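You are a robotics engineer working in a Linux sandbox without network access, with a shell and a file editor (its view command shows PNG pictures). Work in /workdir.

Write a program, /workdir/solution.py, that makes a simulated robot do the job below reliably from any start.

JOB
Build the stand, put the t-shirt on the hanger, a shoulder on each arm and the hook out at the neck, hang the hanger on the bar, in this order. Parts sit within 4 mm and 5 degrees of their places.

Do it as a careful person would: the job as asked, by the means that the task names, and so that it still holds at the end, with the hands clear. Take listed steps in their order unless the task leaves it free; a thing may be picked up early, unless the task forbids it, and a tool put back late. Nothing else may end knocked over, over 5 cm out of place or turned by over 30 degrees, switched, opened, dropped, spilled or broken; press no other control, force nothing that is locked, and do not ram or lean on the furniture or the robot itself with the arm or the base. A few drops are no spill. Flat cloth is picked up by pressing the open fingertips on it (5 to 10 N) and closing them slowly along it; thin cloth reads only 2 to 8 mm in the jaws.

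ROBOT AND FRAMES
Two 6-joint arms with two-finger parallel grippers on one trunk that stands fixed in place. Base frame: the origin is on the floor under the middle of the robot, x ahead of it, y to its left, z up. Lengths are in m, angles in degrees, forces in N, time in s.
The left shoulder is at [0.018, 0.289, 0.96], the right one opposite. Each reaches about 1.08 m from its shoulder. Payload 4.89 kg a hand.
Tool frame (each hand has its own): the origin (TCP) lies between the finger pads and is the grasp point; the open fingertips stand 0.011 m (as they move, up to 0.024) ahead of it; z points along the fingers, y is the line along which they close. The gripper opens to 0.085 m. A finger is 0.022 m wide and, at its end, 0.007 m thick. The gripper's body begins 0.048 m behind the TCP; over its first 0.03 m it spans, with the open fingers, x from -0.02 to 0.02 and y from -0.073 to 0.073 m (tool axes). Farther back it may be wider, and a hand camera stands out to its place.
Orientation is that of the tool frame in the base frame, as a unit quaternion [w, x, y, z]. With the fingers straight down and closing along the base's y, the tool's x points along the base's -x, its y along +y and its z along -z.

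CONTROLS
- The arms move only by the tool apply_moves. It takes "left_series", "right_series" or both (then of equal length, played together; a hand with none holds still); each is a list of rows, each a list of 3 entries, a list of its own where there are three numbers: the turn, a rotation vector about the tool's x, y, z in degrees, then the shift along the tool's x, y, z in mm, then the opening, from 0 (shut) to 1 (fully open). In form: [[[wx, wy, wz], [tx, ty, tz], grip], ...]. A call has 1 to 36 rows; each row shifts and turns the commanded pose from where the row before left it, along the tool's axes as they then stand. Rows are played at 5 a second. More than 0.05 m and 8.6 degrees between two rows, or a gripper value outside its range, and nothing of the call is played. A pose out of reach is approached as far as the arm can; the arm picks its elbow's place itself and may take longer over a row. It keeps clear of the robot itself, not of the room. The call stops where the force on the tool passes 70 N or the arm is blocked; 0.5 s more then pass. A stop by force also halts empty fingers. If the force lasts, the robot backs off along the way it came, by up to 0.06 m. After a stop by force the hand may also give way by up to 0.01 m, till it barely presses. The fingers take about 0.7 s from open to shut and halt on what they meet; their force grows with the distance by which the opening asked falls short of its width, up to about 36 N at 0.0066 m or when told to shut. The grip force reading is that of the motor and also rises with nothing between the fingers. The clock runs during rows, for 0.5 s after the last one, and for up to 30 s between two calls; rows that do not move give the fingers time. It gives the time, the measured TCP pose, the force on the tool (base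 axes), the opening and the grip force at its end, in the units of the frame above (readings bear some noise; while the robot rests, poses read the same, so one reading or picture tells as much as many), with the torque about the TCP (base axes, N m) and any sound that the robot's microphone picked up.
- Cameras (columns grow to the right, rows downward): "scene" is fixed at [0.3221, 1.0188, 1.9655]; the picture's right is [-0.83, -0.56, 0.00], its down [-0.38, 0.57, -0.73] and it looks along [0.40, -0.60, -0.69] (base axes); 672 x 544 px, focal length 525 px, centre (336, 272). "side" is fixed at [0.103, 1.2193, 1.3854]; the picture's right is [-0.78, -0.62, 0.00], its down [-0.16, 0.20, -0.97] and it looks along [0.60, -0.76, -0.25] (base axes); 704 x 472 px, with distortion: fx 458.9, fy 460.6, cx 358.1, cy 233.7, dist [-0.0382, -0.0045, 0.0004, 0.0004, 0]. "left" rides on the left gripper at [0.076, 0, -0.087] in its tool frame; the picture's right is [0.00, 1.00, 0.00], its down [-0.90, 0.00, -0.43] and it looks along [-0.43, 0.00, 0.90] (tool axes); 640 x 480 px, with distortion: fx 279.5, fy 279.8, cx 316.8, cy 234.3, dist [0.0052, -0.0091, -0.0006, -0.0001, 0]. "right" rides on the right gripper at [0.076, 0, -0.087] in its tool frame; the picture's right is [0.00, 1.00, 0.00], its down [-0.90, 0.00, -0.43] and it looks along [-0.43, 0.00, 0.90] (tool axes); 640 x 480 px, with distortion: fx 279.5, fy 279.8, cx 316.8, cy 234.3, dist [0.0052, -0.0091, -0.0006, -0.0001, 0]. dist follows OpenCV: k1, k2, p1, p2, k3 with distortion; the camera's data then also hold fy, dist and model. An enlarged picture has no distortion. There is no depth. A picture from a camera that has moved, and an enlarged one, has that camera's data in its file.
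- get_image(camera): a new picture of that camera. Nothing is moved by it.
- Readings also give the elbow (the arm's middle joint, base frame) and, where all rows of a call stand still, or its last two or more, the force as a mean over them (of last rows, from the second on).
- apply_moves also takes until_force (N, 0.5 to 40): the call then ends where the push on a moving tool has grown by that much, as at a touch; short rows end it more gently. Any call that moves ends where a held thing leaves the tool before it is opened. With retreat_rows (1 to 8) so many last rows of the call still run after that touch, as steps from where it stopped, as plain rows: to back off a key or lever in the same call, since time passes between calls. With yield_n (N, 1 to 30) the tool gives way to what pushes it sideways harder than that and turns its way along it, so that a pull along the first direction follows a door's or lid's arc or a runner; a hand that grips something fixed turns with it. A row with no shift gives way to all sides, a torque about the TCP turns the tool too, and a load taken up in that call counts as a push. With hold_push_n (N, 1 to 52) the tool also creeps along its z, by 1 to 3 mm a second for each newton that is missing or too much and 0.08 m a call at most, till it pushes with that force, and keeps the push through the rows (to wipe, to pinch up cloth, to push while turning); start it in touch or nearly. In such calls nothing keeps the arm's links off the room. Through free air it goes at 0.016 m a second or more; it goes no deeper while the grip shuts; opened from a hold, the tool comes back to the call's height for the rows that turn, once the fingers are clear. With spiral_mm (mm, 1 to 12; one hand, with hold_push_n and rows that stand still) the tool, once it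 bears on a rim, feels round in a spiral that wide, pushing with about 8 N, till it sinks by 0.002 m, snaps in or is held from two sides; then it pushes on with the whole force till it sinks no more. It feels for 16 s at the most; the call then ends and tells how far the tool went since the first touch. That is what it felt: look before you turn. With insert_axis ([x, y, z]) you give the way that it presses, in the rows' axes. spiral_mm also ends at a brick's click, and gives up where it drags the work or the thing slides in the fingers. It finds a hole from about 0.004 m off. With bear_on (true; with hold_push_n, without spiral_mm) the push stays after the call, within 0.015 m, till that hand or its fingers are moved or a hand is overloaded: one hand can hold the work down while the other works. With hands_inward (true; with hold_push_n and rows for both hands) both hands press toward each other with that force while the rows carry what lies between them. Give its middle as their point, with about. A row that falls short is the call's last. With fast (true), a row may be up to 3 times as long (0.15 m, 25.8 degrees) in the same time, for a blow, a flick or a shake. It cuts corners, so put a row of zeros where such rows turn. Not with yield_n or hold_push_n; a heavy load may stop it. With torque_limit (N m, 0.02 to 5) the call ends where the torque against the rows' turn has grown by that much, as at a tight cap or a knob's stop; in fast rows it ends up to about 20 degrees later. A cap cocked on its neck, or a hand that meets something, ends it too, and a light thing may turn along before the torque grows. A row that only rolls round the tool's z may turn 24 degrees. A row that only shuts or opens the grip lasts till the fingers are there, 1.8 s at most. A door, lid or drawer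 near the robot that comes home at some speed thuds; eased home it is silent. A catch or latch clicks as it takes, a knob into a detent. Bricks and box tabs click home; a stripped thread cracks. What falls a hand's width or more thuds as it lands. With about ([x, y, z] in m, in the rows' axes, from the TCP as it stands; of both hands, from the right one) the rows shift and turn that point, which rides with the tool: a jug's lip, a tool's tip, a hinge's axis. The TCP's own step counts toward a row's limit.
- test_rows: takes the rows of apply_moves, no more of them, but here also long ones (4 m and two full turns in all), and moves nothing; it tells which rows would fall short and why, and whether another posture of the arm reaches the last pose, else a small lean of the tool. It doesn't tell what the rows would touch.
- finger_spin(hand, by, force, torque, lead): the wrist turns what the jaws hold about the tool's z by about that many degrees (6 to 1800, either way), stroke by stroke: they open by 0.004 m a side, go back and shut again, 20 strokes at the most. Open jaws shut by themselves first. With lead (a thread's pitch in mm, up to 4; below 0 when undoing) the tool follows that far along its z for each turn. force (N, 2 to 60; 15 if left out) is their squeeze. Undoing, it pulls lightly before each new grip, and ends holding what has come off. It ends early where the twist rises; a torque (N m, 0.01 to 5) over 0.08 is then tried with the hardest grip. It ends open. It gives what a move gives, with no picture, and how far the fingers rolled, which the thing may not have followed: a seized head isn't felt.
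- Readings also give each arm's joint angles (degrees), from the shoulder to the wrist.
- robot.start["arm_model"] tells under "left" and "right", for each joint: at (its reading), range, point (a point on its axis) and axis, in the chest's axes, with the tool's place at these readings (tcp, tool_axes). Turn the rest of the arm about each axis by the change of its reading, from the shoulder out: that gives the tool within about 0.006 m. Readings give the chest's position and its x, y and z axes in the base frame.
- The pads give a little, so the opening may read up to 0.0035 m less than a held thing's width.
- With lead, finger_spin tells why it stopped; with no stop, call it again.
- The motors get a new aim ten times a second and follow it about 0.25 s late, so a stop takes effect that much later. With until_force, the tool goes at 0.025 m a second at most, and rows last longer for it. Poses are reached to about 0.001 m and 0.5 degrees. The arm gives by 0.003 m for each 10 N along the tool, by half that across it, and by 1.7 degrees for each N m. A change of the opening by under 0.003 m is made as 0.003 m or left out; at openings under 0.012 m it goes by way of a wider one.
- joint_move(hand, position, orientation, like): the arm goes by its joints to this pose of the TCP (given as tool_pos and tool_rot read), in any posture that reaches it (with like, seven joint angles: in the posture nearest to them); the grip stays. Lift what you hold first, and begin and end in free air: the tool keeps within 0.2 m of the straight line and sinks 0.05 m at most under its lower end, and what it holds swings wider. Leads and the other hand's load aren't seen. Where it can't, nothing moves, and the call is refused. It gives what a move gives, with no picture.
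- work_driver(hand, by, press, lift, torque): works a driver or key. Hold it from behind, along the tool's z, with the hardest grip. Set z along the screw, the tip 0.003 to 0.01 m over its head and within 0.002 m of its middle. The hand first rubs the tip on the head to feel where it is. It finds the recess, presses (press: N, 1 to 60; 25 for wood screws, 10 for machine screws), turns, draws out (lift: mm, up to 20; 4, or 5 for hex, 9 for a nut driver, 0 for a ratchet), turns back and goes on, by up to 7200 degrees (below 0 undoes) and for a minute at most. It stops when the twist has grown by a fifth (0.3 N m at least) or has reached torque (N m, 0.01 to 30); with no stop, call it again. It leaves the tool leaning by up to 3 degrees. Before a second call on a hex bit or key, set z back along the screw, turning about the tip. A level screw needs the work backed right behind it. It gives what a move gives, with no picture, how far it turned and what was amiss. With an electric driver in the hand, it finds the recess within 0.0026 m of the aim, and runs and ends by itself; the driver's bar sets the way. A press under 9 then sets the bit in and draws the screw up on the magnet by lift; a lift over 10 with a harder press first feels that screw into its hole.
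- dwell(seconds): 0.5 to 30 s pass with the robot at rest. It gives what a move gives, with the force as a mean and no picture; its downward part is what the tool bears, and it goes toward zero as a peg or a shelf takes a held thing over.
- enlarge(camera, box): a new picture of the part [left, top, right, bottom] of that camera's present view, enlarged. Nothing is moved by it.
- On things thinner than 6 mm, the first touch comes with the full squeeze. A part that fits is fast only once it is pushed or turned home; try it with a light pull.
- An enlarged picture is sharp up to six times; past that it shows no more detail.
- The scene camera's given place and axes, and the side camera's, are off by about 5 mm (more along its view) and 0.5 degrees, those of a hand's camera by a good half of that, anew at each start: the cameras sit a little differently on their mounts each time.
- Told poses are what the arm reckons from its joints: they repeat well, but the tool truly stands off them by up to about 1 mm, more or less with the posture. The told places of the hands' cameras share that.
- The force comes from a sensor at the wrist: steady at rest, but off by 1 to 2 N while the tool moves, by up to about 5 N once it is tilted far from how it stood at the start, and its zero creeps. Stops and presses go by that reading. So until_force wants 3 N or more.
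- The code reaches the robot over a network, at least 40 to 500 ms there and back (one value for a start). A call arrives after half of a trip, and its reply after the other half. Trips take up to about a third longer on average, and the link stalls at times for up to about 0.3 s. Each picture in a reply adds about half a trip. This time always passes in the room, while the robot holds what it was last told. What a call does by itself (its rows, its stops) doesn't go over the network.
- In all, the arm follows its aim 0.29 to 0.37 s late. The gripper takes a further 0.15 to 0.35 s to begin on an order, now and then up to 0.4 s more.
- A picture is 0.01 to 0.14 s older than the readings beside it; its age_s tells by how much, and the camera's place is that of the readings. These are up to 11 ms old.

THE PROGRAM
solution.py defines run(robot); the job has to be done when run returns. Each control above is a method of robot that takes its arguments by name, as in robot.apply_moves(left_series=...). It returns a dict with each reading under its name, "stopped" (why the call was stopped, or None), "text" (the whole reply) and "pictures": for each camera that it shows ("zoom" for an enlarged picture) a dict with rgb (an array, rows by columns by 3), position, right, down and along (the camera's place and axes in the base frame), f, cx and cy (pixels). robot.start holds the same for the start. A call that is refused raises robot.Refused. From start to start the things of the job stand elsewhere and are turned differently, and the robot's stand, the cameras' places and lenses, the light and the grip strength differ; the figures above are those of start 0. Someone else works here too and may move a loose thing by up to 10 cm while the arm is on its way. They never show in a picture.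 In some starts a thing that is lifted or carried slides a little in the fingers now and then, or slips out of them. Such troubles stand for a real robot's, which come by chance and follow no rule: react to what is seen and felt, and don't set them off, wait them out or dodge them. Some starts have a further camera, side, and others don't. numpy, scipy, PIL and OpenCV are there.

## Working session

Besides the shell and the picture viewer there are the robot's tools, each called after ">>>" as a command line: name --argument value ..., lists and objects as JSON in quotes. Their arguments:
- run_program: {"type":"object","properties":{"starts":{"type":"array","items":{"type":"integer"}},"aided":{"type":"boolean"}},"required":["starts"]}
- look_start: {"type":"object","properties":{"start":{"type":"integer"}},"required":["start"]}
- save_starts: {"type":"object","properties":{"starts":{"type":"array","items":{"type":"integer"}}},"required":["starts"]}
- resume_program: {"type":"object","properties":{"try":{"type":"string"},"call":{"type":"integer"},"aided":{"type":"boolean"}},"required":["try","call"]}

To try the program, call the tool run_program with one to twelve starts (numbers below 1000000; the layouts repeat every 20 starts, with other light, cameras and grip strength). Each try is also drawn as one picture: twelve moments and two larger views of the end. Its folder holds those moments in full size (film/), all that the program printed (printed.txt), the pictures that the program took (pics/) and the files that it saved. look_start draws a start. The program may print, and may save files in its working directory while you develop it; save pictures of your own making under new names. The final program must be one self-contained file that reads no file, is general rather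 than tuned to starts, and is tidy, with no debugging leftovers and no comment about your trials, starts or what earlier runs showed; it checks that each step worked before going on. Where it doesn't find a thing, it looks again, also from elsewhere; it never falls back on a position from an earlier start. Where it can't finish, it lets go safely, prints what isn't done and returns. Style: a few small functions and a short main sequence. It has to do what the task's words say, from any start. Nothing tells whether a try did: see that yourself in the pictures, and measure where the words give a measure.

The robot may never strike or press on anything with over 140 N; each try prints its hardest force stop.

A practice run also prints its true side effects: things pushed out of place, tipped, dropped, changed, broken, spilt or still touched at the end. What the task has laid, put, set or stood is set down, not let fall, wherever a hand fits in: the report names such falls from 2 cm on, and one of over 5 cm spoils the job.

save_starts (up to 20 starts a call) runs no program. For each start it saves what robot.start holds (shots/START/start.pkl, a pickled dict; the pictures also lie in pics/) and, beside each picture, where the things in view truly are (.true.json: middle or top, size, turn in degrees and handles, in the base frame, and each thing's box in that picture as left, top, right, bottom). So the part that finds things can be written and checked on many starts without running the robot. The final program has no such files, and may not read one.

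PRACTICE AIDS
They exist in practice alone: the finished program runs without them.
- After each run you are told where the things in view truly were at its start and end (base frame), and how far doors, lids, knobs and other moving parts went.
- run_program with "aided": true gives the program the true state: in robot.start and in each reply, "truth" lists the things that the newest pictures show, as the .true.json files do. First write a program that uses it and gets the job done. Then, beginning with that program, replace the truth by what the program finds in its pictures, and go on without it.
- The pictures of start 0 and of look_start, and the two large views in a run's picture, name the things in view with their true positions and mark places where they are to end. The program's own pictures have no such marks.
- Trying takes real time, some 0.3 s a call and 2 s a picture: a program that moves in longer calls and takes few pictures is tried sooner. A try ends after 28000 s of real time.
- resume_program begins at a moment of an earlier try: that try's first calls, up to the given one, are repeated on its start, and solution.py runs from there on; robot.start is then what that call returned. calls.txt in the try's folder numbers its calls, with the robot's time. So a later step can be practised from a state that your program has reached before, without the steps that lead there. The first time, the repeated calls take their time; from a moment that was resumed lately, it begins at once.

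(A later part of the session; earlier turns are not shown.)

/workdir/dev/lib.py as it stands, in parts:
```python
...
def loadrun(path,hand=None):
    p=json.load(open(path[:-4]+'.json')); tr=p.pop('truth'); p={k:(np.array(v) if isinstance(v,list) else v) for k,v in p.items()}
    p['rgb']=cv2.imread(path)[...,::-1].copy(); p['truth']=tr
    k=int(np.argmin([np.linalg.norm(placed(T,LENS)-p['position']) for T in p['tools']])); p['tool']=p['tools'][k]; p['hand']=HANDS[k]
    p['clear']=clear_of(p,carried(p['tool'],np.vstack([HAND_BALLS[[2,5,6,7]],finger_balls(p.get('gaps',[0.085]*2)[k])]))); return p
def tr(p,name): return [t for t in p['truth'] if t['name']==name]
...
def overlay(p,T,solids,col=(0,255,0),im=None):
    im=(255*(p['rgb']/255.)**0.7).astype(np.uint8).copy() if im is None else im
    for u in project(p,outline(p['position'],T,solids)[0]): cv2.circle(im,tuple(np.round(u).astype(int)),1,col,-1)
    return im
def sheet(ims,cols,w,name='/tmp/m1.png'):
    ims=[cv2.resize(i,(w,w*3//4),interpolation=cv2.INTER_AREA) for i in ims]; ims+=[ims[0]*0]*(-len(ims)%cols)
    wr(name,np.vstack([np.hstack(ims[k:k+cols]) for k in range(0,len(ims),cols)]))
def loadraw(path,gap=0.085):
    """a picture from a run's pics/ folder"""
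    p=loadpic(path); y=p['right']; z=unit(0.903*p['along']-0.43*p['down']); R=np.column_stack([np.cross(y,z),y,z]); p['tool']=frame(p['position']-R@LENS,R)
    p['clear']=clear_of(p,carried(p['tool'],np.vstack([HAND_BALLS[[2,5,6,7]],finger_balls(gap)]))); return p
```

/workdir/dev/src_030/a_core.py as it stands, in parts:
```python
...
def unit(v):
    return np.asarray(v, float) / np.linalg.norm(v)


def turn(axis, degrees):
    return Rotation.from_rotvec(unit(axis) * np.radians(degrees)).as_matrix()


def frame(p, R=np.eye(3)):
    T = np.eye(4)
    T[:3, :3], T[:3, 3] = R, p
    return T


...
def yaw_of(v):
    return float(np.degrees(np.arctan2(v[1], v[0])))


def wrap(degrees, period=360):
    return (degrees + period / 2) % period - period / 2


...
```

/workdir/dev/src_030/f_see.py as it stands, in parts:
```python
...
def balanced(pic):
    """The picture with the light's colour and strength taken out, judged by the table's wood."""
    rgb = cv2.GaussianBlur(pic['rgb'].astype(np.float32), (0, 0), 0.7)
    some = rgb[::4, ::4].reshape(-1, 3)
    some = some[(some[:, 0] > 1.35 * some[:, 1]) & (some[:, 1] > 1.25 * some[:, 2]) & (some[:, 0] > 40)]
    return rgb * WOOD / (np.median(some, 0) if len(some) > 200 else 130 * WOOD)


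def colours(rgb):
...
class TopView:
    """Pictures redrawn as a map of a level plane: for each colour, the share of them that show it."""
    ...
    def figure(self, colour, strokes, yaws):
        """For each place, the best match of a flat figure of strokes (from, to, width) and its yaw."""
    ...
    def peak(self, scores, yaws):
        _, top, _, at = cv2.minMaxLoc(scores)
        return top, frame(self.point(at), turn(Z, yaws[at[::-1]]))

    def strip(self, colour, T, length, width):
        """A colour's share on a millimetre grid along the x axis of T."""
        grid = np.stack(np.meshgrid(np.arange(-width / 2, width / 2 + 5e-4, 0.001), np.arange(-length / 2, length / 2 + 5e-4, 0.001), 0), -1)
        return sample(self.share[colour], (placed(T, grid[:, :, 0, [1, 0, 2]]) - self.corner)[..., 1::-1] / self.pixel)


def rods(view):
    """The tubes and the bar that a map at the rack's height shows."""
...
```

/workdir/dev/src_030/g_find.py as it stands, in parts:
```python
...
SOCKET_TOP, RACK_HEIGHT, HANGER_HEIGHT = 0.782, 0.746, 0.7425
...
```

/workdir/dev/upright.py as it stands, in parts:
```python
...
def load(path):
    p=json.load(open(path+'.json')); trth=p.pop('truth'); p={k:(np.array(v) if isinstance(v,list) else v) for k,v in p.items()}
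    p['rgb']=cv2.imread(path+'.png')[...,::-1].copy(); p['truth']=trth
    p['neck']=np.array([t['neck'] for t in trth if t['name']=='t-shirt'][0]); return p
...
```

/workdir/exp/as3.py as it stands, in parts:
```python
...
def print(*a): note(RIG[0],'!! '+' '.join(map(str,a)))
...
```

View /workdir/runs/030_start302/film.png

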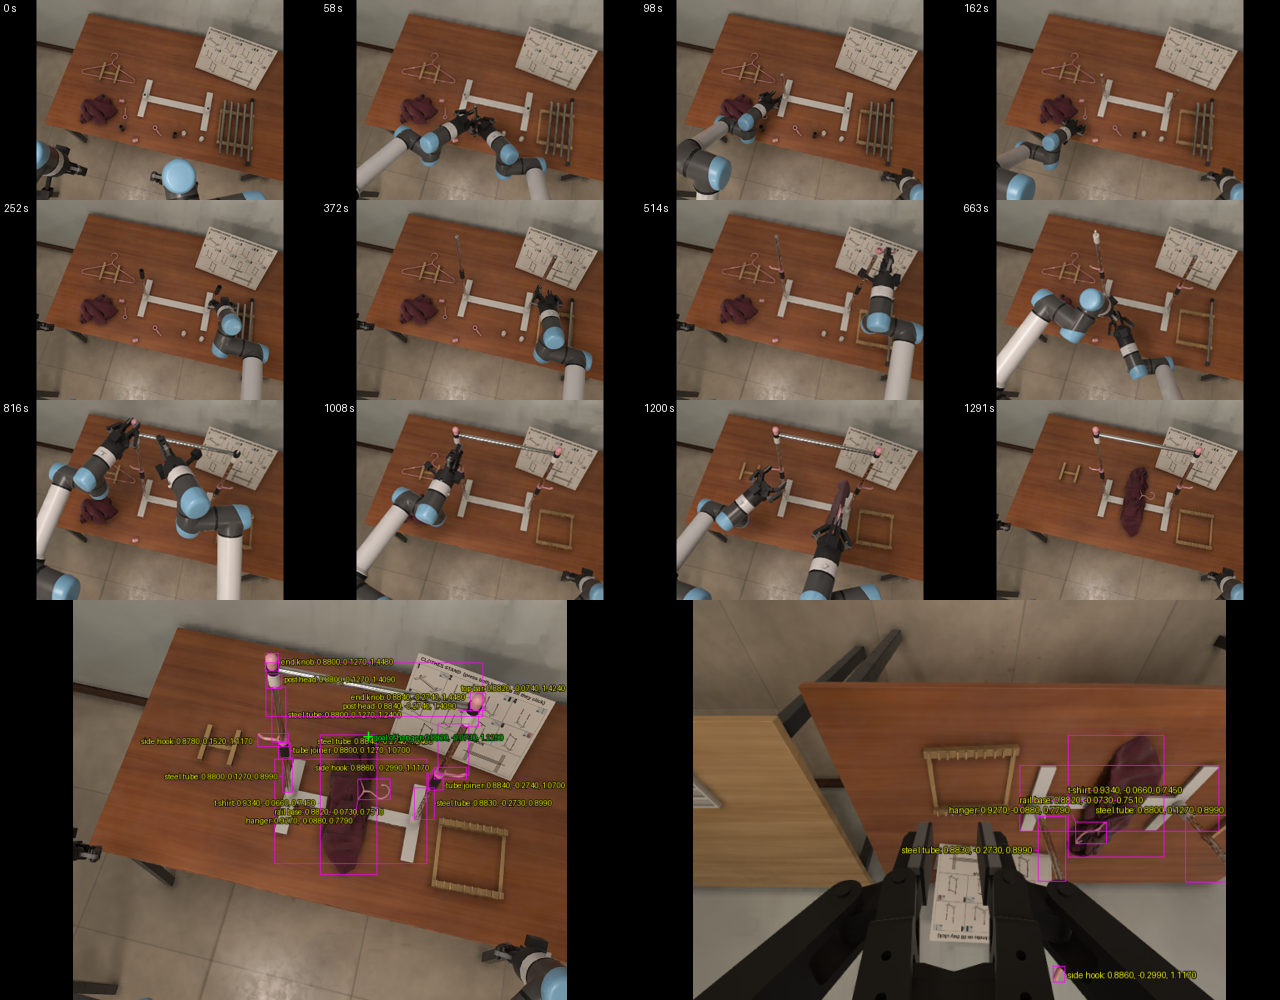

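```bash
cd /workdir && ls runs/030_start303/film/ && python3 -c "
import cv2,numpy as np
ims=[cv2.imread(f'runs/030_start{n}/film.png')[600:,60:580] for n in (303,310)]
cv2.imwrite('/tmp/m1.png',cv2.resize(np.hstack(ims),None,fx=1.6,fy=1.6,interpolation=cv2.INTER_CUBIC))"; for n in 300 301 304 305 306 307 309 310; do echo "== $n"; grep 'rail off\|build_stand\|centre_shirt' runs/030_start$n/log.txt | sed 's/.*rail off//; s/#.*//; s/.*build_stand.*/ BUILT/; s/.*centre_shirt.*/ CENTRED/; s/yaw //; s/true //' | tr '\n' '|'; echo; done
```

```text
00_0s.png
01_61s.png
02_112s.png
03_179s.png
04_263s.png
05_380s.png
06_515s.png
07_610s.png
08_759s.png
09_942s.png
10_1114s.png
11_1232s.png
== 300
 -23.7 0.8 [-23.6,-1.1,1.0] 0.6 | -1.4 0.4 [-1.6,0.1,1.0] -0.4 | BUILT| CENTRED| -1.3 0.3 [-1.6,0.1,1.0] -0.4 | 2.0 0.8 [0.4,-0.7,1.0] 0.6 |
== 301
 2.7 1.6 [1.8,-0.7,1.0] 0.5 | 2.5 1.4 [1.7,0.3,1.0] 0.5 | 1.8 1.1 [1.7,0.3,1.0] -0.5 | 2.4 1.2 [1.7,0.3,1.0] -0.5 | BUILT| CENTRED| 2.2 1.0 [1.7,0.3,1.0] -0.5 | 11.6 1.1 [11.8,-0.7,1.0] 0.5 | 19.3 1.2 [18.8,-0.6,1.0] 0.5 | 23.6 1.9 [21.8,-1.6,1.0] 0.5 | -2.4 0.6 [-3.2,-0.8,1.0] -0.5 |
== 304
 -21.4 -0.1 [-22.0,-0.3,1.0] -0.3 | -23.7 -0.0 [-23.0,-0.3,1.0] -0.3 | -27.1 -0.0 [-27.0,-1.3,0.0] -0.3 | -28.7 -0.2 [-29.0,-1.3,0.0] -0.3 | BUILT| CENTRED| -28.9 -0.1 [-29.0,-1.3,0.0] -0.3 | -27.9 -0.2 [-29.0,-3.3,0.0] -0.3 | -28.9 -0.0 [-30.0,-1.3,0.0] -0.3 | -30.2 -0.0 [-30.0,-1.3,0.0] -0.3 | -30.1 -0.1 [-30.0,-1.3,0.0] -0.3 |
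== 305
 -18.6 1.3 [-18.5,-1.1,1.0] 0.4 | -7.1 0.6 [-5.4,-0.6,1.0] 0.4 | -2.0 0.2 [-1.3,-0.0,1.0] -0.6 | BUILT|
== 306
 -20.2 0.1 [-19.3,0.6,1.0] -0.2 | -6.7 0.2 [-6.4,-0.6,1.0] -0.2 | -1.9 0.0 [-1.3,-0.0,1.0] -0.2 | BUILT| CENTRED| -1.5 0.3 [-1.3,-0.0,1.0] -0.2 | -4.0 0.3 [-3.3,0.2,1.0] -0.2 | 1.9 0.1 [1.7,-0.3,1.0] -0.2 |
== 307
 -23.7 0.7 [-22.5,0.5,1.0] 0.2 | -1.3 0.2 [-0.5,1.0,1.0] -0.8 | BUILT| CENTRED| -1.4 0.1 [-0.5,1.0,1.0] -0.8 | -26.3 0.7 [-25.5,0.4,1.0] 0.2 | -2.9 0.2 [-1.5,1.0,1.0] 0.2 |
== 309
 -25.4 0.3 [-26.0,-0.7,1.0] 0.2 | -3.4 0.4 [-3.9,0.2,1.0] 0.2 | BUILT| CENTRED| -3.0 0.4 [-3.9,0.2,1.0] 0.2 | -30.9 0.3 [-31.9,0.6,0.0] 0.2 | -31.7 0.4 [-31.9,0.6,0.0] 0.2 | -32.1 0.2 [-32.9,0.6,0.0] 0.2 | -2.5 0.4 [-2.9,1.2,1.0] 0.2 |
== 310
 0.4 0.3 [2.9,0.8,1.0] 0.5 | BUILT| CENTRED| 0.2 0.3 [2.9,0.8,1.0] 0.5 | 7.3 -0.0 [11.8,1.5,1.0] 0.5 | 11.6 -0.0 [15.8,1.8,1.0] 0.5 | 19.5 0.3 [22.9,1.4,1.0] 0.5 | 23.8 0.5 [26.9,1.7,0.0] 0.5 |
```

View /tmp/m1.png

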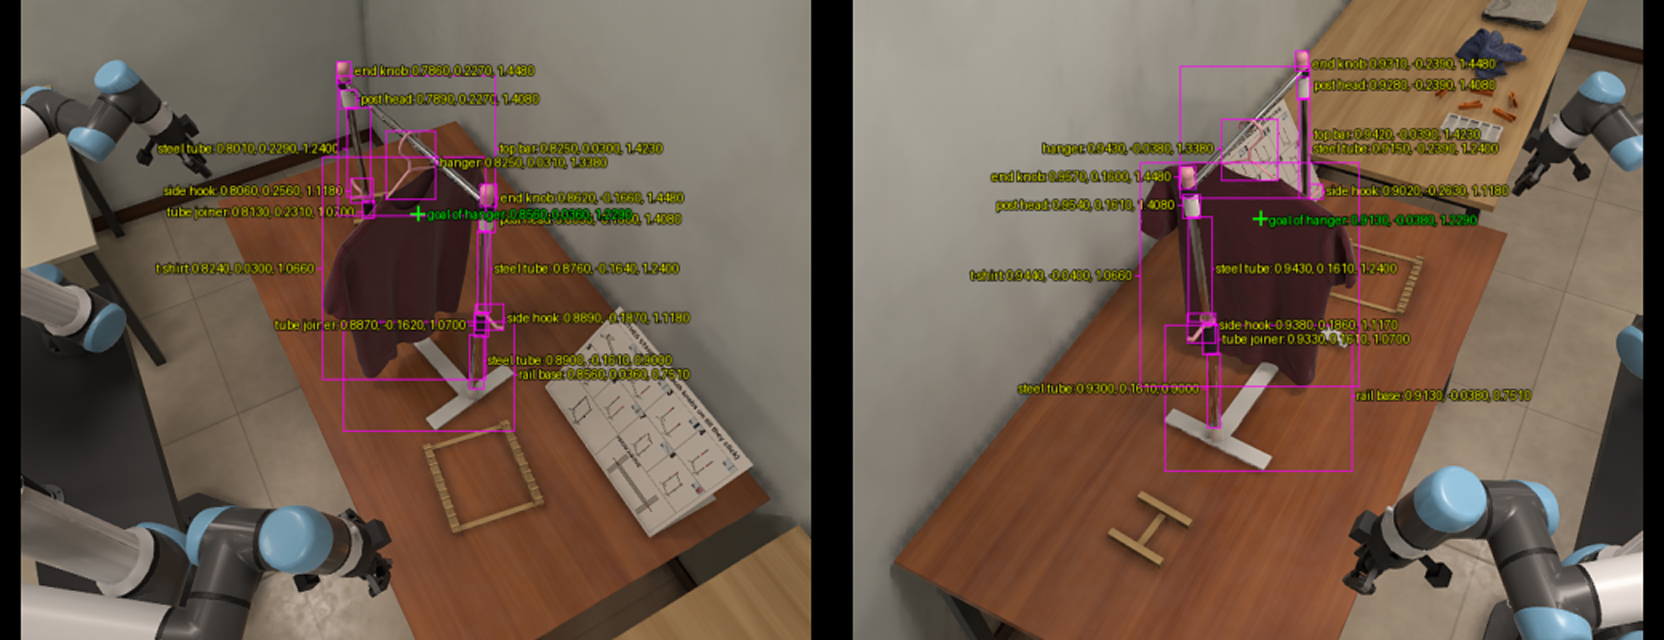

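```bash
cd /workdir && tail -22 runs/030_start304/calls.txt | cut -c1-200; python3 - <<'E'
exec(open('dev/lib.py').read())
for n in (300,301,302,303,304,305,306,307,309,310):
    print('==',n)
    for f in sorted(glob.glob(f'runs/030_start{n}/*_scene.json')):
        t=json.load(open(f))['truth']; b=[x for x in t if x['name']=='rail base'][0]
        lo=sorted([np.array(x['centre']) for x in t if x['name']=='steel tube' and x['centre'][2]<1],key=lambda c:-c[1])
        R=turn(Z,yaw_of(lo[0]-lo[1])-90); s=''
        for side in (1,-1):
            ps=sorted([((np.array(x['centre'])-b['centre'])@R,x) for x in t if x['name'] in('steel tube','tube joiner','post head','end knob')],key=lambda p:p[0][2])
            s+=' | '+' '.join(f"{p[0]*1000:.0f},{(p[1]-0.2*side)*1000:.0f}t{x['tilt']}" for p,x in ps if p[1]*side>0)
        hk=[f"{wrap(x['yaw']-b['yaw'],180):.0f}t{x['tilt']}" for x in sorted(t,key=lambda x:-x['centre'][1]) if x['name']=='side hook']
        print(os.path.basename(f)[:10],s,hk)
E
```

```text
512 1134.8 s apply_moves
513 1137.1 s apply_moves
514 1138.5 s apply_moves
515 1140.1 s apply_moves
516 1143.4 s apply_moves
517 1143.5 s enlarge
518 1147.1 s apply_moves
519 1148.6 s apply_moves
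520 1150.0 s apply_moves
521 1152.3 s apply_moves
522 1153.5 s apply_moves
523 1155.0 s apply_moves
524 1158.4 s apply_moves
525 1158.4 s enlarge
526 1162.1 s apply_moves
527 1163.6 s apply_moves
528 1165.7 s apply_moves
529 1167.9 s apply_moves
530 1169.4 s apply_moves
531 1170.9 s apply_moves
532 1174.9 s apply_moves
533 1175.0 s get_image
== 300
0990_build  | -0,-0t0 -0,-0t0 -1,-0t180 -1,-0t0 -1,-0t0 | -0,-0t180 -0,-0t0 -1,-0t180 -2,-0t0 -2,-0t0 ['2t6', '1t6']
1182_hang_  | 0,-0t0 0,-0t0 0,-0t180 1,-1t0 1,-1t0 | -0,0t180 -1,-0t0 0,-1t180 1,-1t0 1,-1t0 ['3t7', '1t6']
== 301
0989_build  | -0,1t180 -0,1t0 1,1t180 2,1t0 2,1t0 | -0,1t180 -0,1t0 -0,1t180 1,1t0 1,1t0 ['-1t7', '2t7']
1208_hang_  | -0,0t180 -0,0t0 -0,0t180 -0,0t0 -0,0t0 | -0,-0t180 -0,-0t1 -3,-0t179 -5,-0t0 -5,-0t0 ['0t7', '3t7']
== 302
1021_build  | 0,0t180 -1,0t0 -1,0t180 -2,0t0 -2,0t0 | -0,-0t180 1,-1t0 1,-1t180 -0,-1t0 -0,-1t0 ['3t6', '1t6']
1290_hang_  | -0,0t180 -0,0t0 -0,0t180 -0,0t0 -0,0t0 | -0,-0t180 0,-1t0 0,-1t180 0,-1t0 0,-1t0 ['3t6', '6t7']
== 303
0954_build  | -0,0t0 -1,-1t0 -1,0t180 -2,1t0 -2,1t0 | 0,-0t180 0,-0t0 0,-0t180 -1,-0t0 -1,-0t0 ['-2t6', '-1t6']
1232_hang_  | -3,0t1 -6,-0t2 -18,-0t176 -30,0t4 -33,1t4 | -3,0t179 -6,-0t2 -17,-0t176 -29,-0t4 -31,0t4 ['-1t7', '-1t7']
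== 304
0927_build  | -2,0t179 -5,0t3 -15,0t176 -27,0t4 -29,0t4 | -2,0t179 -6,0t3 -18,0t176 -31,0t4 -34,0t4 ['-3t8', '-4t8']
1175_hang_  | -2,0t179 -5,0t3 -16,0t176 -28,-1t4 -31,-1t4 | -2,0t179 -6,0t3 -18,0t176 -32,0t4 -35,0t4 ['-2t8', '-4t9']
== 305
1057_build  | 0,0t180 0,0t0 0,1t180 0,1t0 0,1t0 | 0,1t180 0,1t0 -1,1t180 -2,1t0 -2,1t0 ['-1t6', '0t6']
== 306
1056_build  | 0,-0t180 0,-0t0 0,-0t180 0,-0t0 0,-0t0 | 0,-1t180 -1,-1t0 -1,-1t180 -1,-1t0 -1,-1t0 ['0t6', '0t6']
1261_hang_  | 1,-0t180 1,-0t0 3,1t179 4,0t0 5,0t0 | 1,-1t180 1,-1t0 1,-1t180 2,-1t0 2,-1t0 ['0t6', '0t6']
== 307
0947_build  | -0,0t180 -0,0t0 -0,0t0 -0,0t0 -0,0t0 | 0,-0t180 0,-0t0 0,-0t0 -1,-0t0 -1,-0t0 ['0t6', '-2t6']
1147_hang_  | -0,0t180 -1,0t0 -1,0t0 -2,0t0 -2,0t0 | 0,-0t180 0,-0t0 0,-0t0 -1,-0t0 -1,-0t0 ['0t6', '-2t6']
== 309
0987_build  | -0,0t180 -0,0t0 -1,0t180 -3,-1t0 -4,-1t0 | -0,-0t180 -1,-0t0 -2,-0t180 -3,-0t0 -4,-0t0 ['0t6', '0t6']
1216_hang_  | 0,0t180 -1,0t0 -2,0t180 -3,0t0 -3,0t0 | -0,-0t180 -0,-0t0 -1,-0t180 -2,-0t0 -2,-0t0 ['-1t6', '2t6']
== 310
0851_build  | 0,-0t180 1,-0t0 2,1t180 3,1t0 3,1t0 | 0,-1t180 0,-1t0 1,-0t180 2,1t0 2,1t0 ['-3t7', '-1t6']
1088_hang_  | 2,-0t179 5,-0t2 15,1t176 26,2t4 29,1t4 | 2,-0t179 5,-0t3 17,-0t176 30,1t4 33,1t4 ['-2t8', '-5t7']
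```

```bash
cd /workdir && cat >> dev/lib.py <<'E'
def loadfit(run,k):
    d=pickle.load(open(f'/workdir/runs/{run}/fit{k:03d}.pkl','rb')); p=d['pics'][0]; p['rgb']=cv2.imdecode(p['png'],1); p['truth']=d['truth']; return d,p
E
python3 - <<'E'
exec(open('dev/lib.py').read())
ims=[]
for n,k in ((302,147),(310,0),(304,0),(303,144)):
    if not k: k=int([l for l in open(f'runs/030_start{n}/log.txt') if 'rail off' in l][0].split('#')[1].split(':')[0])
    d,p=loadfit(f'030_start{n}',k); t=tr(p,'top bar')[0]
    v=np.array(t['centre'])+0.07*Y-p['position']; print(n,np.linalg.norm(v),yaw_of(v),np.degrees(np.arcsin(unit(v)[2])),open(f'runs/030_start{n}/log.txt').readline()[20:50].strip())
    im=overlay(p,d['R'],d['solids']); im=overlay(p,frame(t['centre'],d['R'][:3,:3]),d['solids'],(255,0,0),im); ims.append(im[::-1,::-1])
sheet(ims,2,640)
E
```

```text
302 0.2968803654299712 -35.479884740629295 35.80463133333839 1.7,1.5,4.6 #1:80
310 0.29659740882158847 -36.033959253301376 35.86467343828493 0.9,3.1,3.1 #1:78
304 0.2792108166010512 -38.1574273728222 37.53456841408921 -0.5,0.0,8.5 #1:81
303 0.303912540606527 -33.41356005573842 34.645802243028506 -0.4,1.6,5.5 #1:79
```

View /tmp/m1.png

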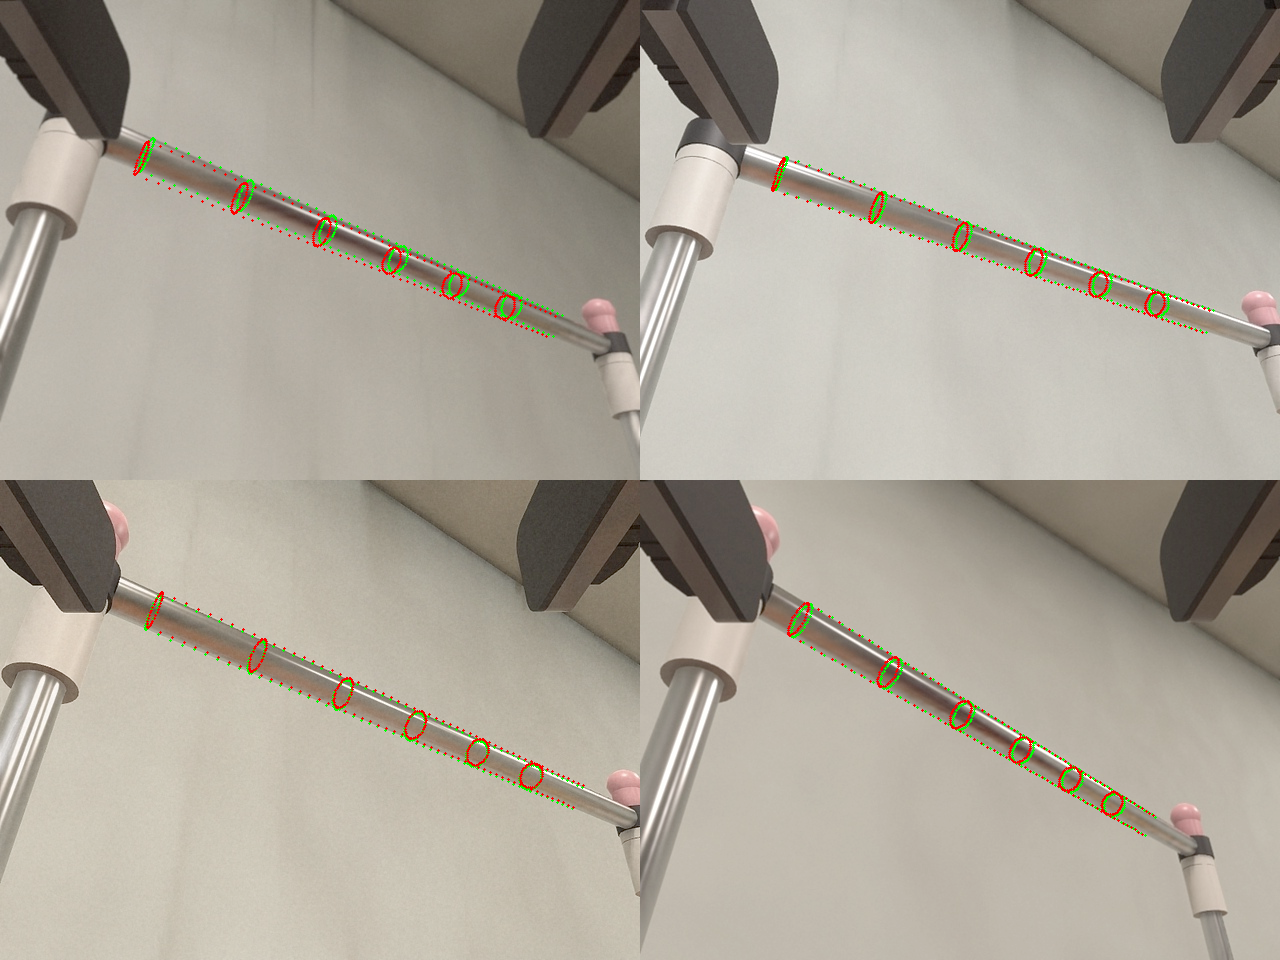

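```bash
cd /workdir && grep -v 'pecks\|mouth' runs/030_start311/log.txt | awk '/== right head/{f=1} f' | cut -c13-150 | head -8; grep 'hook' runs/030_start305/log.txt | cut -c13-150 | head -12; grep -A3 'pick.*bar' runs/030_start308/log.txt | cut -c13-150; ls runs/030_start311/pics | head -20 | tr '\n' ' '; python3 - <<'E'
exec(open('dev/lib.py').read())
ims=[]
for k in (99,100,101,102,103,104):
    d,p=loadfit('030_start308',k); im=overlay(p,d['R'],d['solids']); im=overlay(p,d['T'],d['solids'],(255,0,0),im); ims.append(im[::-1,::-1]); print(k,round(d['score'],2),d['T'][:3,3],(d['R']-d['T'])[:3,3],[(t['centre'],t['yaw'],t['tilt']) for t in tr(p,'top bar')])
sheet(ims,3,500)
E
```

```text
637.9] == right head [1,4,-1] y-2 t0 home z 1.3737 F [ 0.7 -0.9  0.3]
666.1]   not at its place: bar [-24,1,0] y-6 t11 found 0 
694.0]   not at its place: bar [-26,0,0] y-6 t11 found 0 
739.4]   not at its place: bar [-29,1,0] y-6 t11 found 0 
776.5] !! no bar is to be had; trying again 
821.3]   not at its place: bar [-25,-2,0] y-6 t11 found 0 
849.3]   not at its place: bar [-29,1,0] y-6 t11 found 0 
894.2]   not at its place: bar [-30,1,0] y-6 t11 found 0 
403.5] pick right hook 0.89 err [2,-1,-0] y-76 t2 gap 0.0268 
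467.4] == left hook [1,-1,3] y93 t6 home z 1.1090 F [1.4 1.7 0. ]
473.1]   not at its place: hook [-1,2,-0] y-180 t2 found 0 
493.4]   not at its place: hook [-2,4,-0] y-180 t2 found 0 
516.3]   not at its place: hook [-2,1,-0] y-180 t2 found 0 
538.4]   not at its place: hook [-1,1,-0] y-180 t2 found 0 
562.0] !! no hook is to be had; trying again 
583.6]   not at its place: hook [-1,1,-0] y-180 t2 found 0 
613.3] pick left hook 0.67 err [1,-2,-0] y-180 t2 gap 0.0268 
677.6] == right hook [-3,1,3] y-85 t6 home z 1.1076 F [ 1.7 -5.   2.2]
984.5]   hook yaw 89.8 want 96.6 [1,-1,-0] y90 t6 home z 1.4324 F [ 1.8 -5.7  2.8] 57
1008.1]   hook yaw 94.8 want 96.6 [0,-1,-0] y96 t5 #116:58
765.0] pick right bar 0.96 err [-10,2,0] y-7 t11 gap 0.0151 
805.2]   mouth [1.7,0.1,-1.0] end [-0.5,0.2,0.4] 0.0deg #85:53 51 57 59 51 53
819.7] !! the bar is not seen where it should be; trying again #91:81 41 81 47 43 12 45 16
831.7]   mouth [1.8,-0.2,-1.5] end [-0.4,0.3,-0.8] 1.5deg #99:49 51 52 55 55 55
000_left.json 000_left.png 000_right.json 000_right.png 000_scene.json 000_scene.png 000_side.json 000_side.png 002_zoom.json 002_zoom.png 004_zoom.json 004_zoom.png 008_left.json 008_left.png 011_left.json 011_left.png 015_right.json 015_right.png 017_right.json 017_right.png 99 0.49 [0.6604 0.2003 1.2702] [ 0.0003 -0.0003  0.0001] [([0.662, 0.031, 1.273], 89.0, 16)]
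100 0.51 [0.6606 0.2    1.2703] [0. 0. 0.] [([0.662, 0.031, 1.273], 89.0, 16)]
101 0.52 [0.9049 0.1618 1.444 ] [ 0.0006  0.0015 -0.0005] [([0.903, -0.007, 1.487], 88.0, 14)]
102 0.55 [0.9056 0.1633 1.4435] [ 0.0012 -0.0016 -0.001 ] [([0.903, -0.007, 1.487], 88.0, 14)]
103 0.55 [0.9053 0.1614 1.4791] [-0.0004  0.0003 -0.0008] [([0.903, -0.007, 1.487], 88.0, 14)]
104 0.55 [0.905  0.1617 1.4782] [0. 0. 0.] [([0.903, -0.007, 1.487], 88.0, 14)]
```

View /tmp/m1.png

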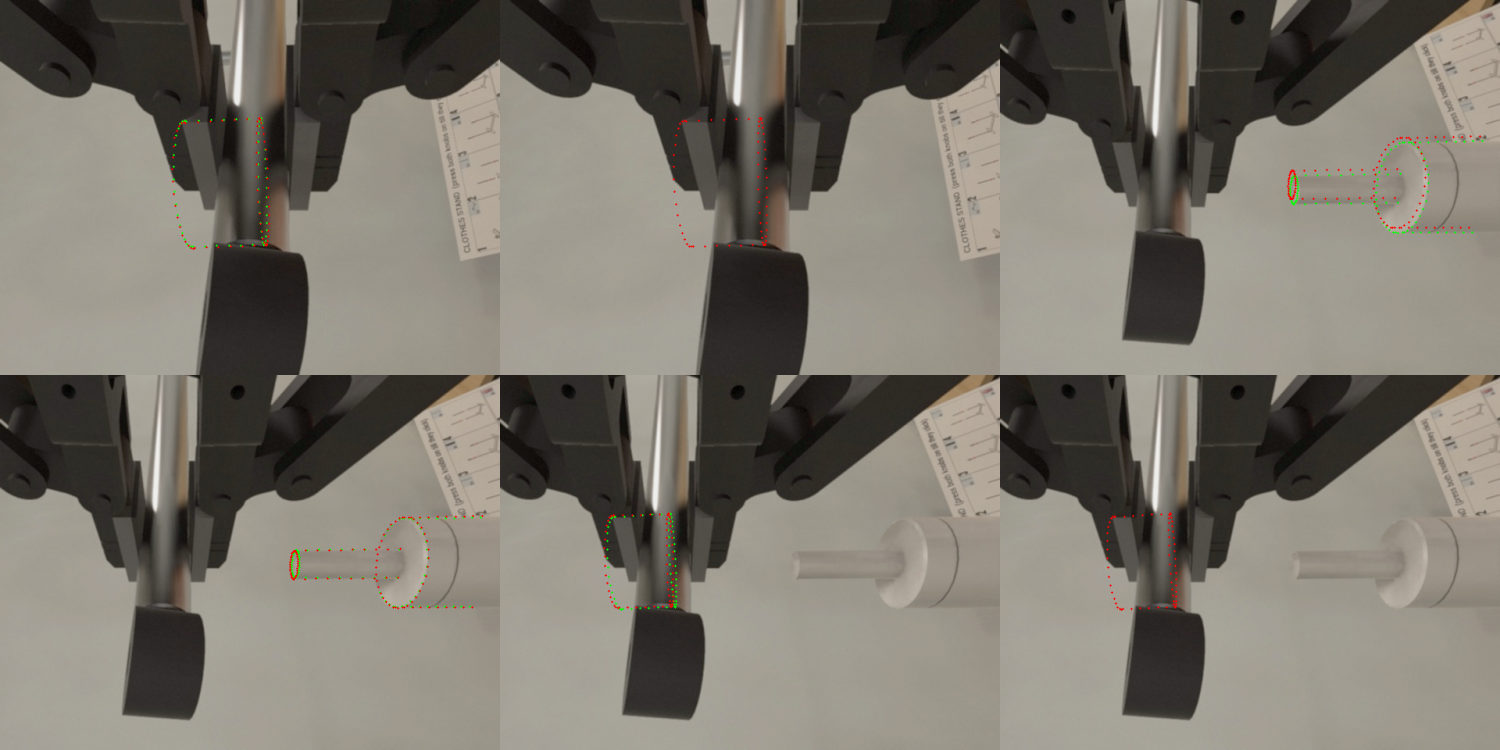

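```bash
cd /workdir && python3 - <<'E'
exec(open('dev/lib.py').read())
ims=[]
for f in sorted(glob.glob('runs/030_start311/miss*.png'))[:1]:
    p=loadrun(f); ims.append(p['rgb']); c=colours(balanced(p)); ims.append(np.dstack([c['grey'],c['black'],c['rack']]).astype(np.uint8)*255)
    t=tr(p,'top bar')[0]; v=TopView([p],[*t['centre'][:2],RACK_HEIGHT],(0.33,0.33),0.002); print([(q.kind,q.score,q.middle-t['centre']) for q in rods(v)], v.peak(*v.figure('grey', [((-0.16, 0), (0.16, 0), 0.008)], range(-90, 90, 2)))[0])
d,p=loadfit('030_start308',85); ims.append(overlay(p,d['T'],d['solids'],(255,0,0),overlay(p,d['R'],d['solids'])))
for f in sorted(glob.glob('runs/030_start305/miss*.png'))[:1]:
    p=loadrun(f); ims.append(p['rgb']); c=colours(balanced(p)); ims.append(np.dstack([c['pink'],c['cloth'],c['table']]).astype(np.uint8)*255)
p=loadraw('runs/030_start305/pics/011_left.png'); ims.append(p['rgb']); c=colours(balanced(p)); ims.append(np.dstack([c['pink'],c['cloth'],c['purple']]).astype(np.uint8)*255)
sheet(ims,4,450)
E
```

```text
[] 0.9824449419975281
```

View /tmp/m1.png

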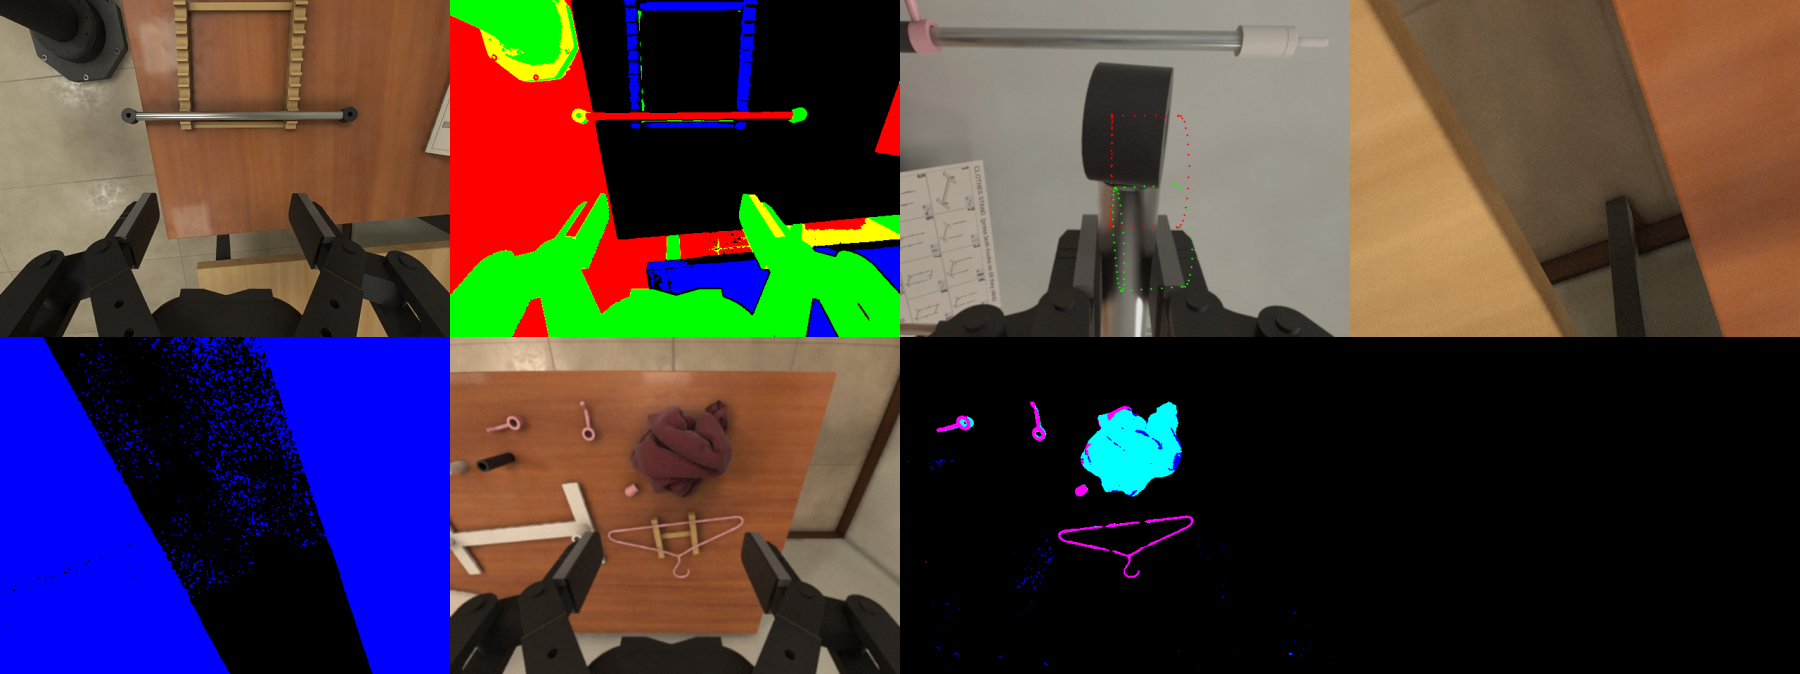

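```bash
cd /workdir && ls runs/030_start305/miss*.png | tr '\n' ' '; grep -B1 'not at its' runs/030_start305/log.txt | head -3 | cut -c13-140; awk '$2>466 && $2<612 && $4!="apply_moves"' runs/030_start305/calls.txt | awk '{printf "%s:%s ",$1,substr($4,1,1)}'; echo; awk '$2>1057 && $4!="apply_moves"' runs/030_start305/calls.txt | awk '{printf "%s:%s ",$1,substr($4,1,1)}'; grep -c 'not at its' runs/030_start*/log.txt | tr '\n' ' '
```

```text
runs/030_start305/miss205.png runs/030_start305/miss262.png runs/030_start305/miss473.png runs/030_start305/miss493.png runs/030_start305/miss516.png runs/030_start305/miss538.png runs/030_start305/miss584.png 198.3] == left joiner [0,-0,0] y25 t0 home z 1.0321 F [1.2 0.7 0.9]
205.1]   not at its place: joiner [297,-522,-26] y-115 t0 found 0 

198:g 200:e 201:g 202:e 204:g 206:g 209:g 211:g 214:e 215:g 216:e 218:g 220:g 223:g 225:g 228:e 229:g 230:e 232:g 234:g 237:g 239:g 242:e 243:g 244:e 246:g 248:g 251:g 253:g 256:e 257:g 259:g 261:g 264:g 266:g 269:e 270:g 271:e 273:g 275:g 278:g 280:g 283:e 284:g 
470:g 472:g 474:g 477:g 479:g runs/030_start300/log.txt:1 runs/030_start301/log.txt:1 runs/030_start302/log.txt:2 runs/030_start303/log.txt:1 runs/030_start304/log.txt:1 runs/030_start305/log.txt:7 runs/030_start306/log.txt:2 runs/030_start307/log.txt:1 runs/030_start308/log.txt:1 runs/030_start309/log.txt:2 runs/030_start310/log.txt:0 runs/030_start311/log.txt:17 
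```

```bash
cd /workdir && grep -h 'not at its' runs/030_start30[0-9]/log.txt | grep -v 'y-180' | cut -c13-100; python3 - <<'E'
exec(open('dev/lib.py').read())
ims=[]
for f in ('200_zoom','256_zoom','472_left'):
    p=loadraw(glob.glob(f'runs/030_start305/pics/{f}*.png')[0]); 
    if 'zoom' in f: p['clear'][:]=1
    ims.append(p['rgb']); b=balanced(p); c=colours(b); ims.append(np.dstack([c['pink'],c['cloth'],c['purple']]).astype(np.uint8)*255)
    print(np.percentile(b[c['purple']],[10,50,90],axis=0))
sheet(ims,4,450)
pics=[loadraw(glob.glob(f'runs/030_start305/pics/{k}_*.png')[0]) for k in (472,474,477,479)]
v=TopView(pics, [0.8, 0, 0.732], (0.45, 0.9), 0.003)
for c in ('cloth','purple'): print(c,(ndimage.minimum_filter(v.share[c],21)>0.6).sum(),(ndimage.uniform_filter(v.share[c],21)>0.8).sum())
E
```

```text
205.9]   not at its place: joiner [173,-206,0] y121 t0 found 0 
221.7]   not at its place: joiner [-40,-329,0] y46 t0 found 0 #28:50 77
205.6]   not at its place: joiner [42,-302,0] y-131 t0 found 0 #28:49
207.9]   not at its place: joiner [37,-264,0] y-131 t0 found 0 #29:47
192.7]   not at its place: joiner [300,-414,-26] y42 t0 found 0 
201.1]   not at its place: joiner [275,-509,-26] y175 t0 found 0 
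205.1]   not at its place: joiner [297,-522,-26] y-115 t0 found 0 
262.4]   not at its place: tube [-337,7,-18] y-98 t90 found 0 
183.0]   not at its place: joiner [8,28,-26] y95 t0 found 1 #19:80
242.9]   not at its place: joiner [14,-25,-26] y134 t0 found 1 #29:83
195.2]   not at its place: joiner [65,-388,0] y113 t0 found 0 #28:59 79
231.1]   not at its place: joiner [320,-522,-26] y116 t0 found 0 
195.1]   not at its place: joiner [-19,-255,0] y-98 t0 found 0 #28:64 81
620.9]   not at its place: head [68,-598,-24] y-66 t0 found 0 Traceback (most recent call last):
  File "<stdin>", line 4, in <module>
IndexError: list index out of range
```

View /tmp/m1.png

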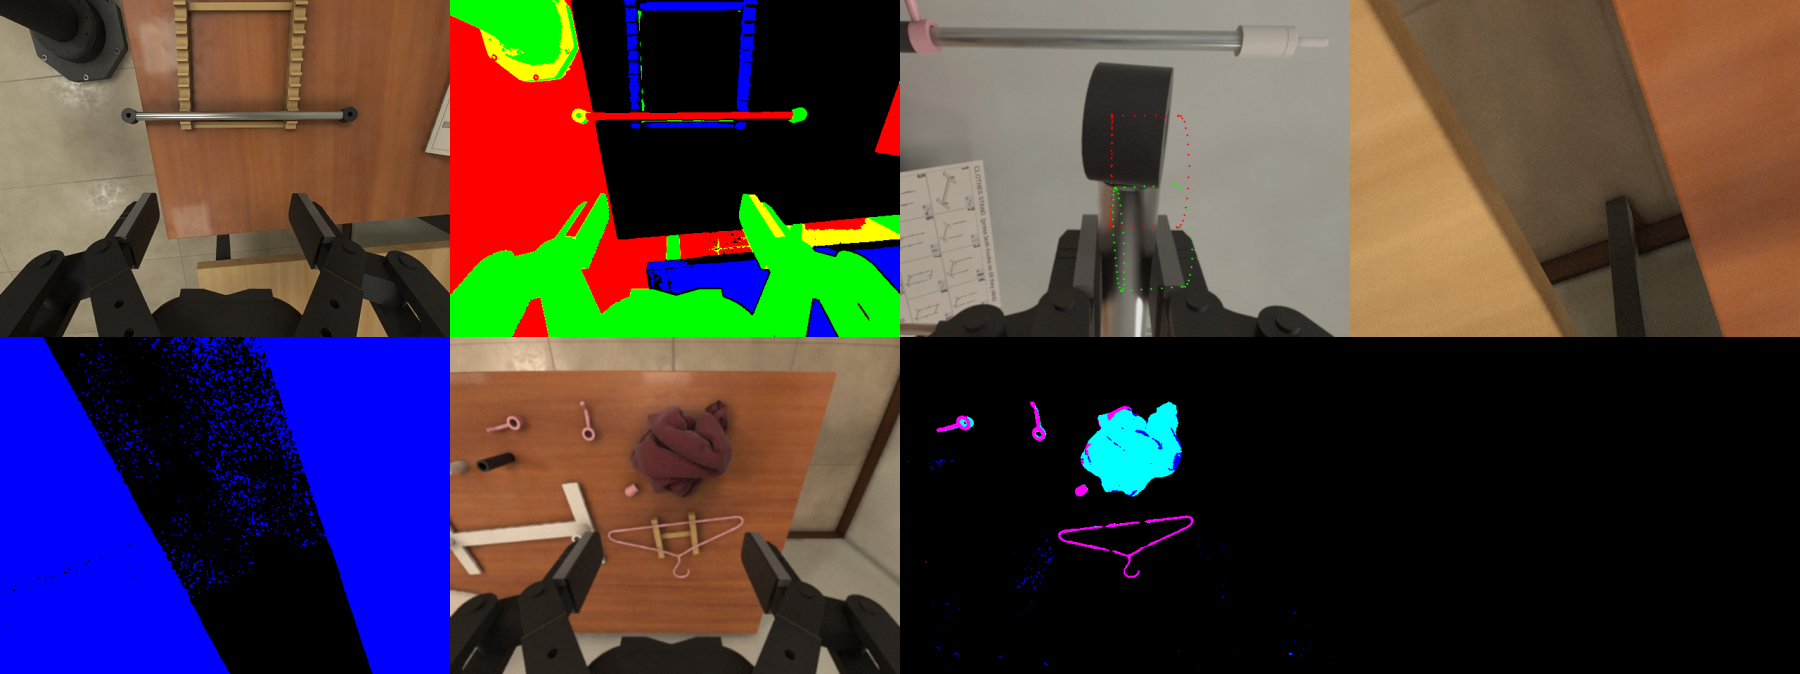

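```bash
cd /workdir && ls runs/030_start305/pics/*.png | wc -l; ls runs/030_start305/pics/*.png | tail -12 | xargs -n1 basename | tr '\n' ' '; python3 - <<'E'
exec(open('dev/lib.py').read())
ims=[]
for f in ('miss473','miss584'):
    p=loadrun(f'runs/030_start305/{f}.png')
    ims.append(p['rgb']); b=balanced(p); c=colours(b); ims.append(np.dstack([c['pink'],c['cloth'],c['purple']]).astype(np.uint8)*255)
    print(np.percentile(b[c['purple']],[10,50,90],axis=0))
sheet(ims,4,450)
for n in range(300,312):
  fs=sorted(f for f in glob.glob(f'runs/030_start{n}/pics/0[01]*.png') if 'zoom' not in f and '000_' not in f)[:4]
  if len(fs)<4: print(n,fs); continue
  pics=[loadraw(f) for f in fs]
  v=TopView(pics, [0.8, 0, 0.732], (0.45, 0.9), 0.003)
  print(n,[(c,int((ndimage.minimum_filter(v.share[c],21)>0.6).sum()),int((ndimage.uniform_filter(v.share[c],21)>0.8).sum())) for c in ('cloth','purple')])
E
```

```text
120
474_zoom.png 485_zoom.png 494_zoom.png 497_zoom.png 500_zoom.png 508_zoom.png 517_zoom.png 519_scene.png 521_left.png 523_left.png 526_right.png 528_right.png [[0.6826 0.4067 0.4019]
 [1.2319 0.8698 0.8965]
 [1.5479 1.1698 1.1938]]
[[0.6917 0.4133 0.409 ]
 [1.2826 0.9196 0.9342]
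 [1.4869 1.1796 1.1866]]
300 [('cloth', 123, 2177), ('purple', 465, 2406)]
301 [('cloth', 702, 2090), ('purple', 1012, 2301)]
302 [('cloth', 774, 2326), ('purple', 1064, 2463)]
303 [('cloth', 161, 2316), ('purple', 1006, 2554)]
304 [('cloth', 107, 2267), ('purple', 305, 2630)]
305 [('cloth', 122, 2206), ('purple', 705, 2491)]
306 [('cloth', 740, 2312), ('purple', 1058, 2495)]
307 [('cloth', 726, 2353), ('purple', 1056, 2492)]
308 [('cloth', 256, 2297), ('purple', 711, 2464)]
309 [('cloth', 729, 2255), ('purple', 1041, 2483)]
310 [('cloth', 352, 2183), ('purple', 968, 2407)]
311 [('cloth', 173, 2249), ('purple', 759, 2492)]
```

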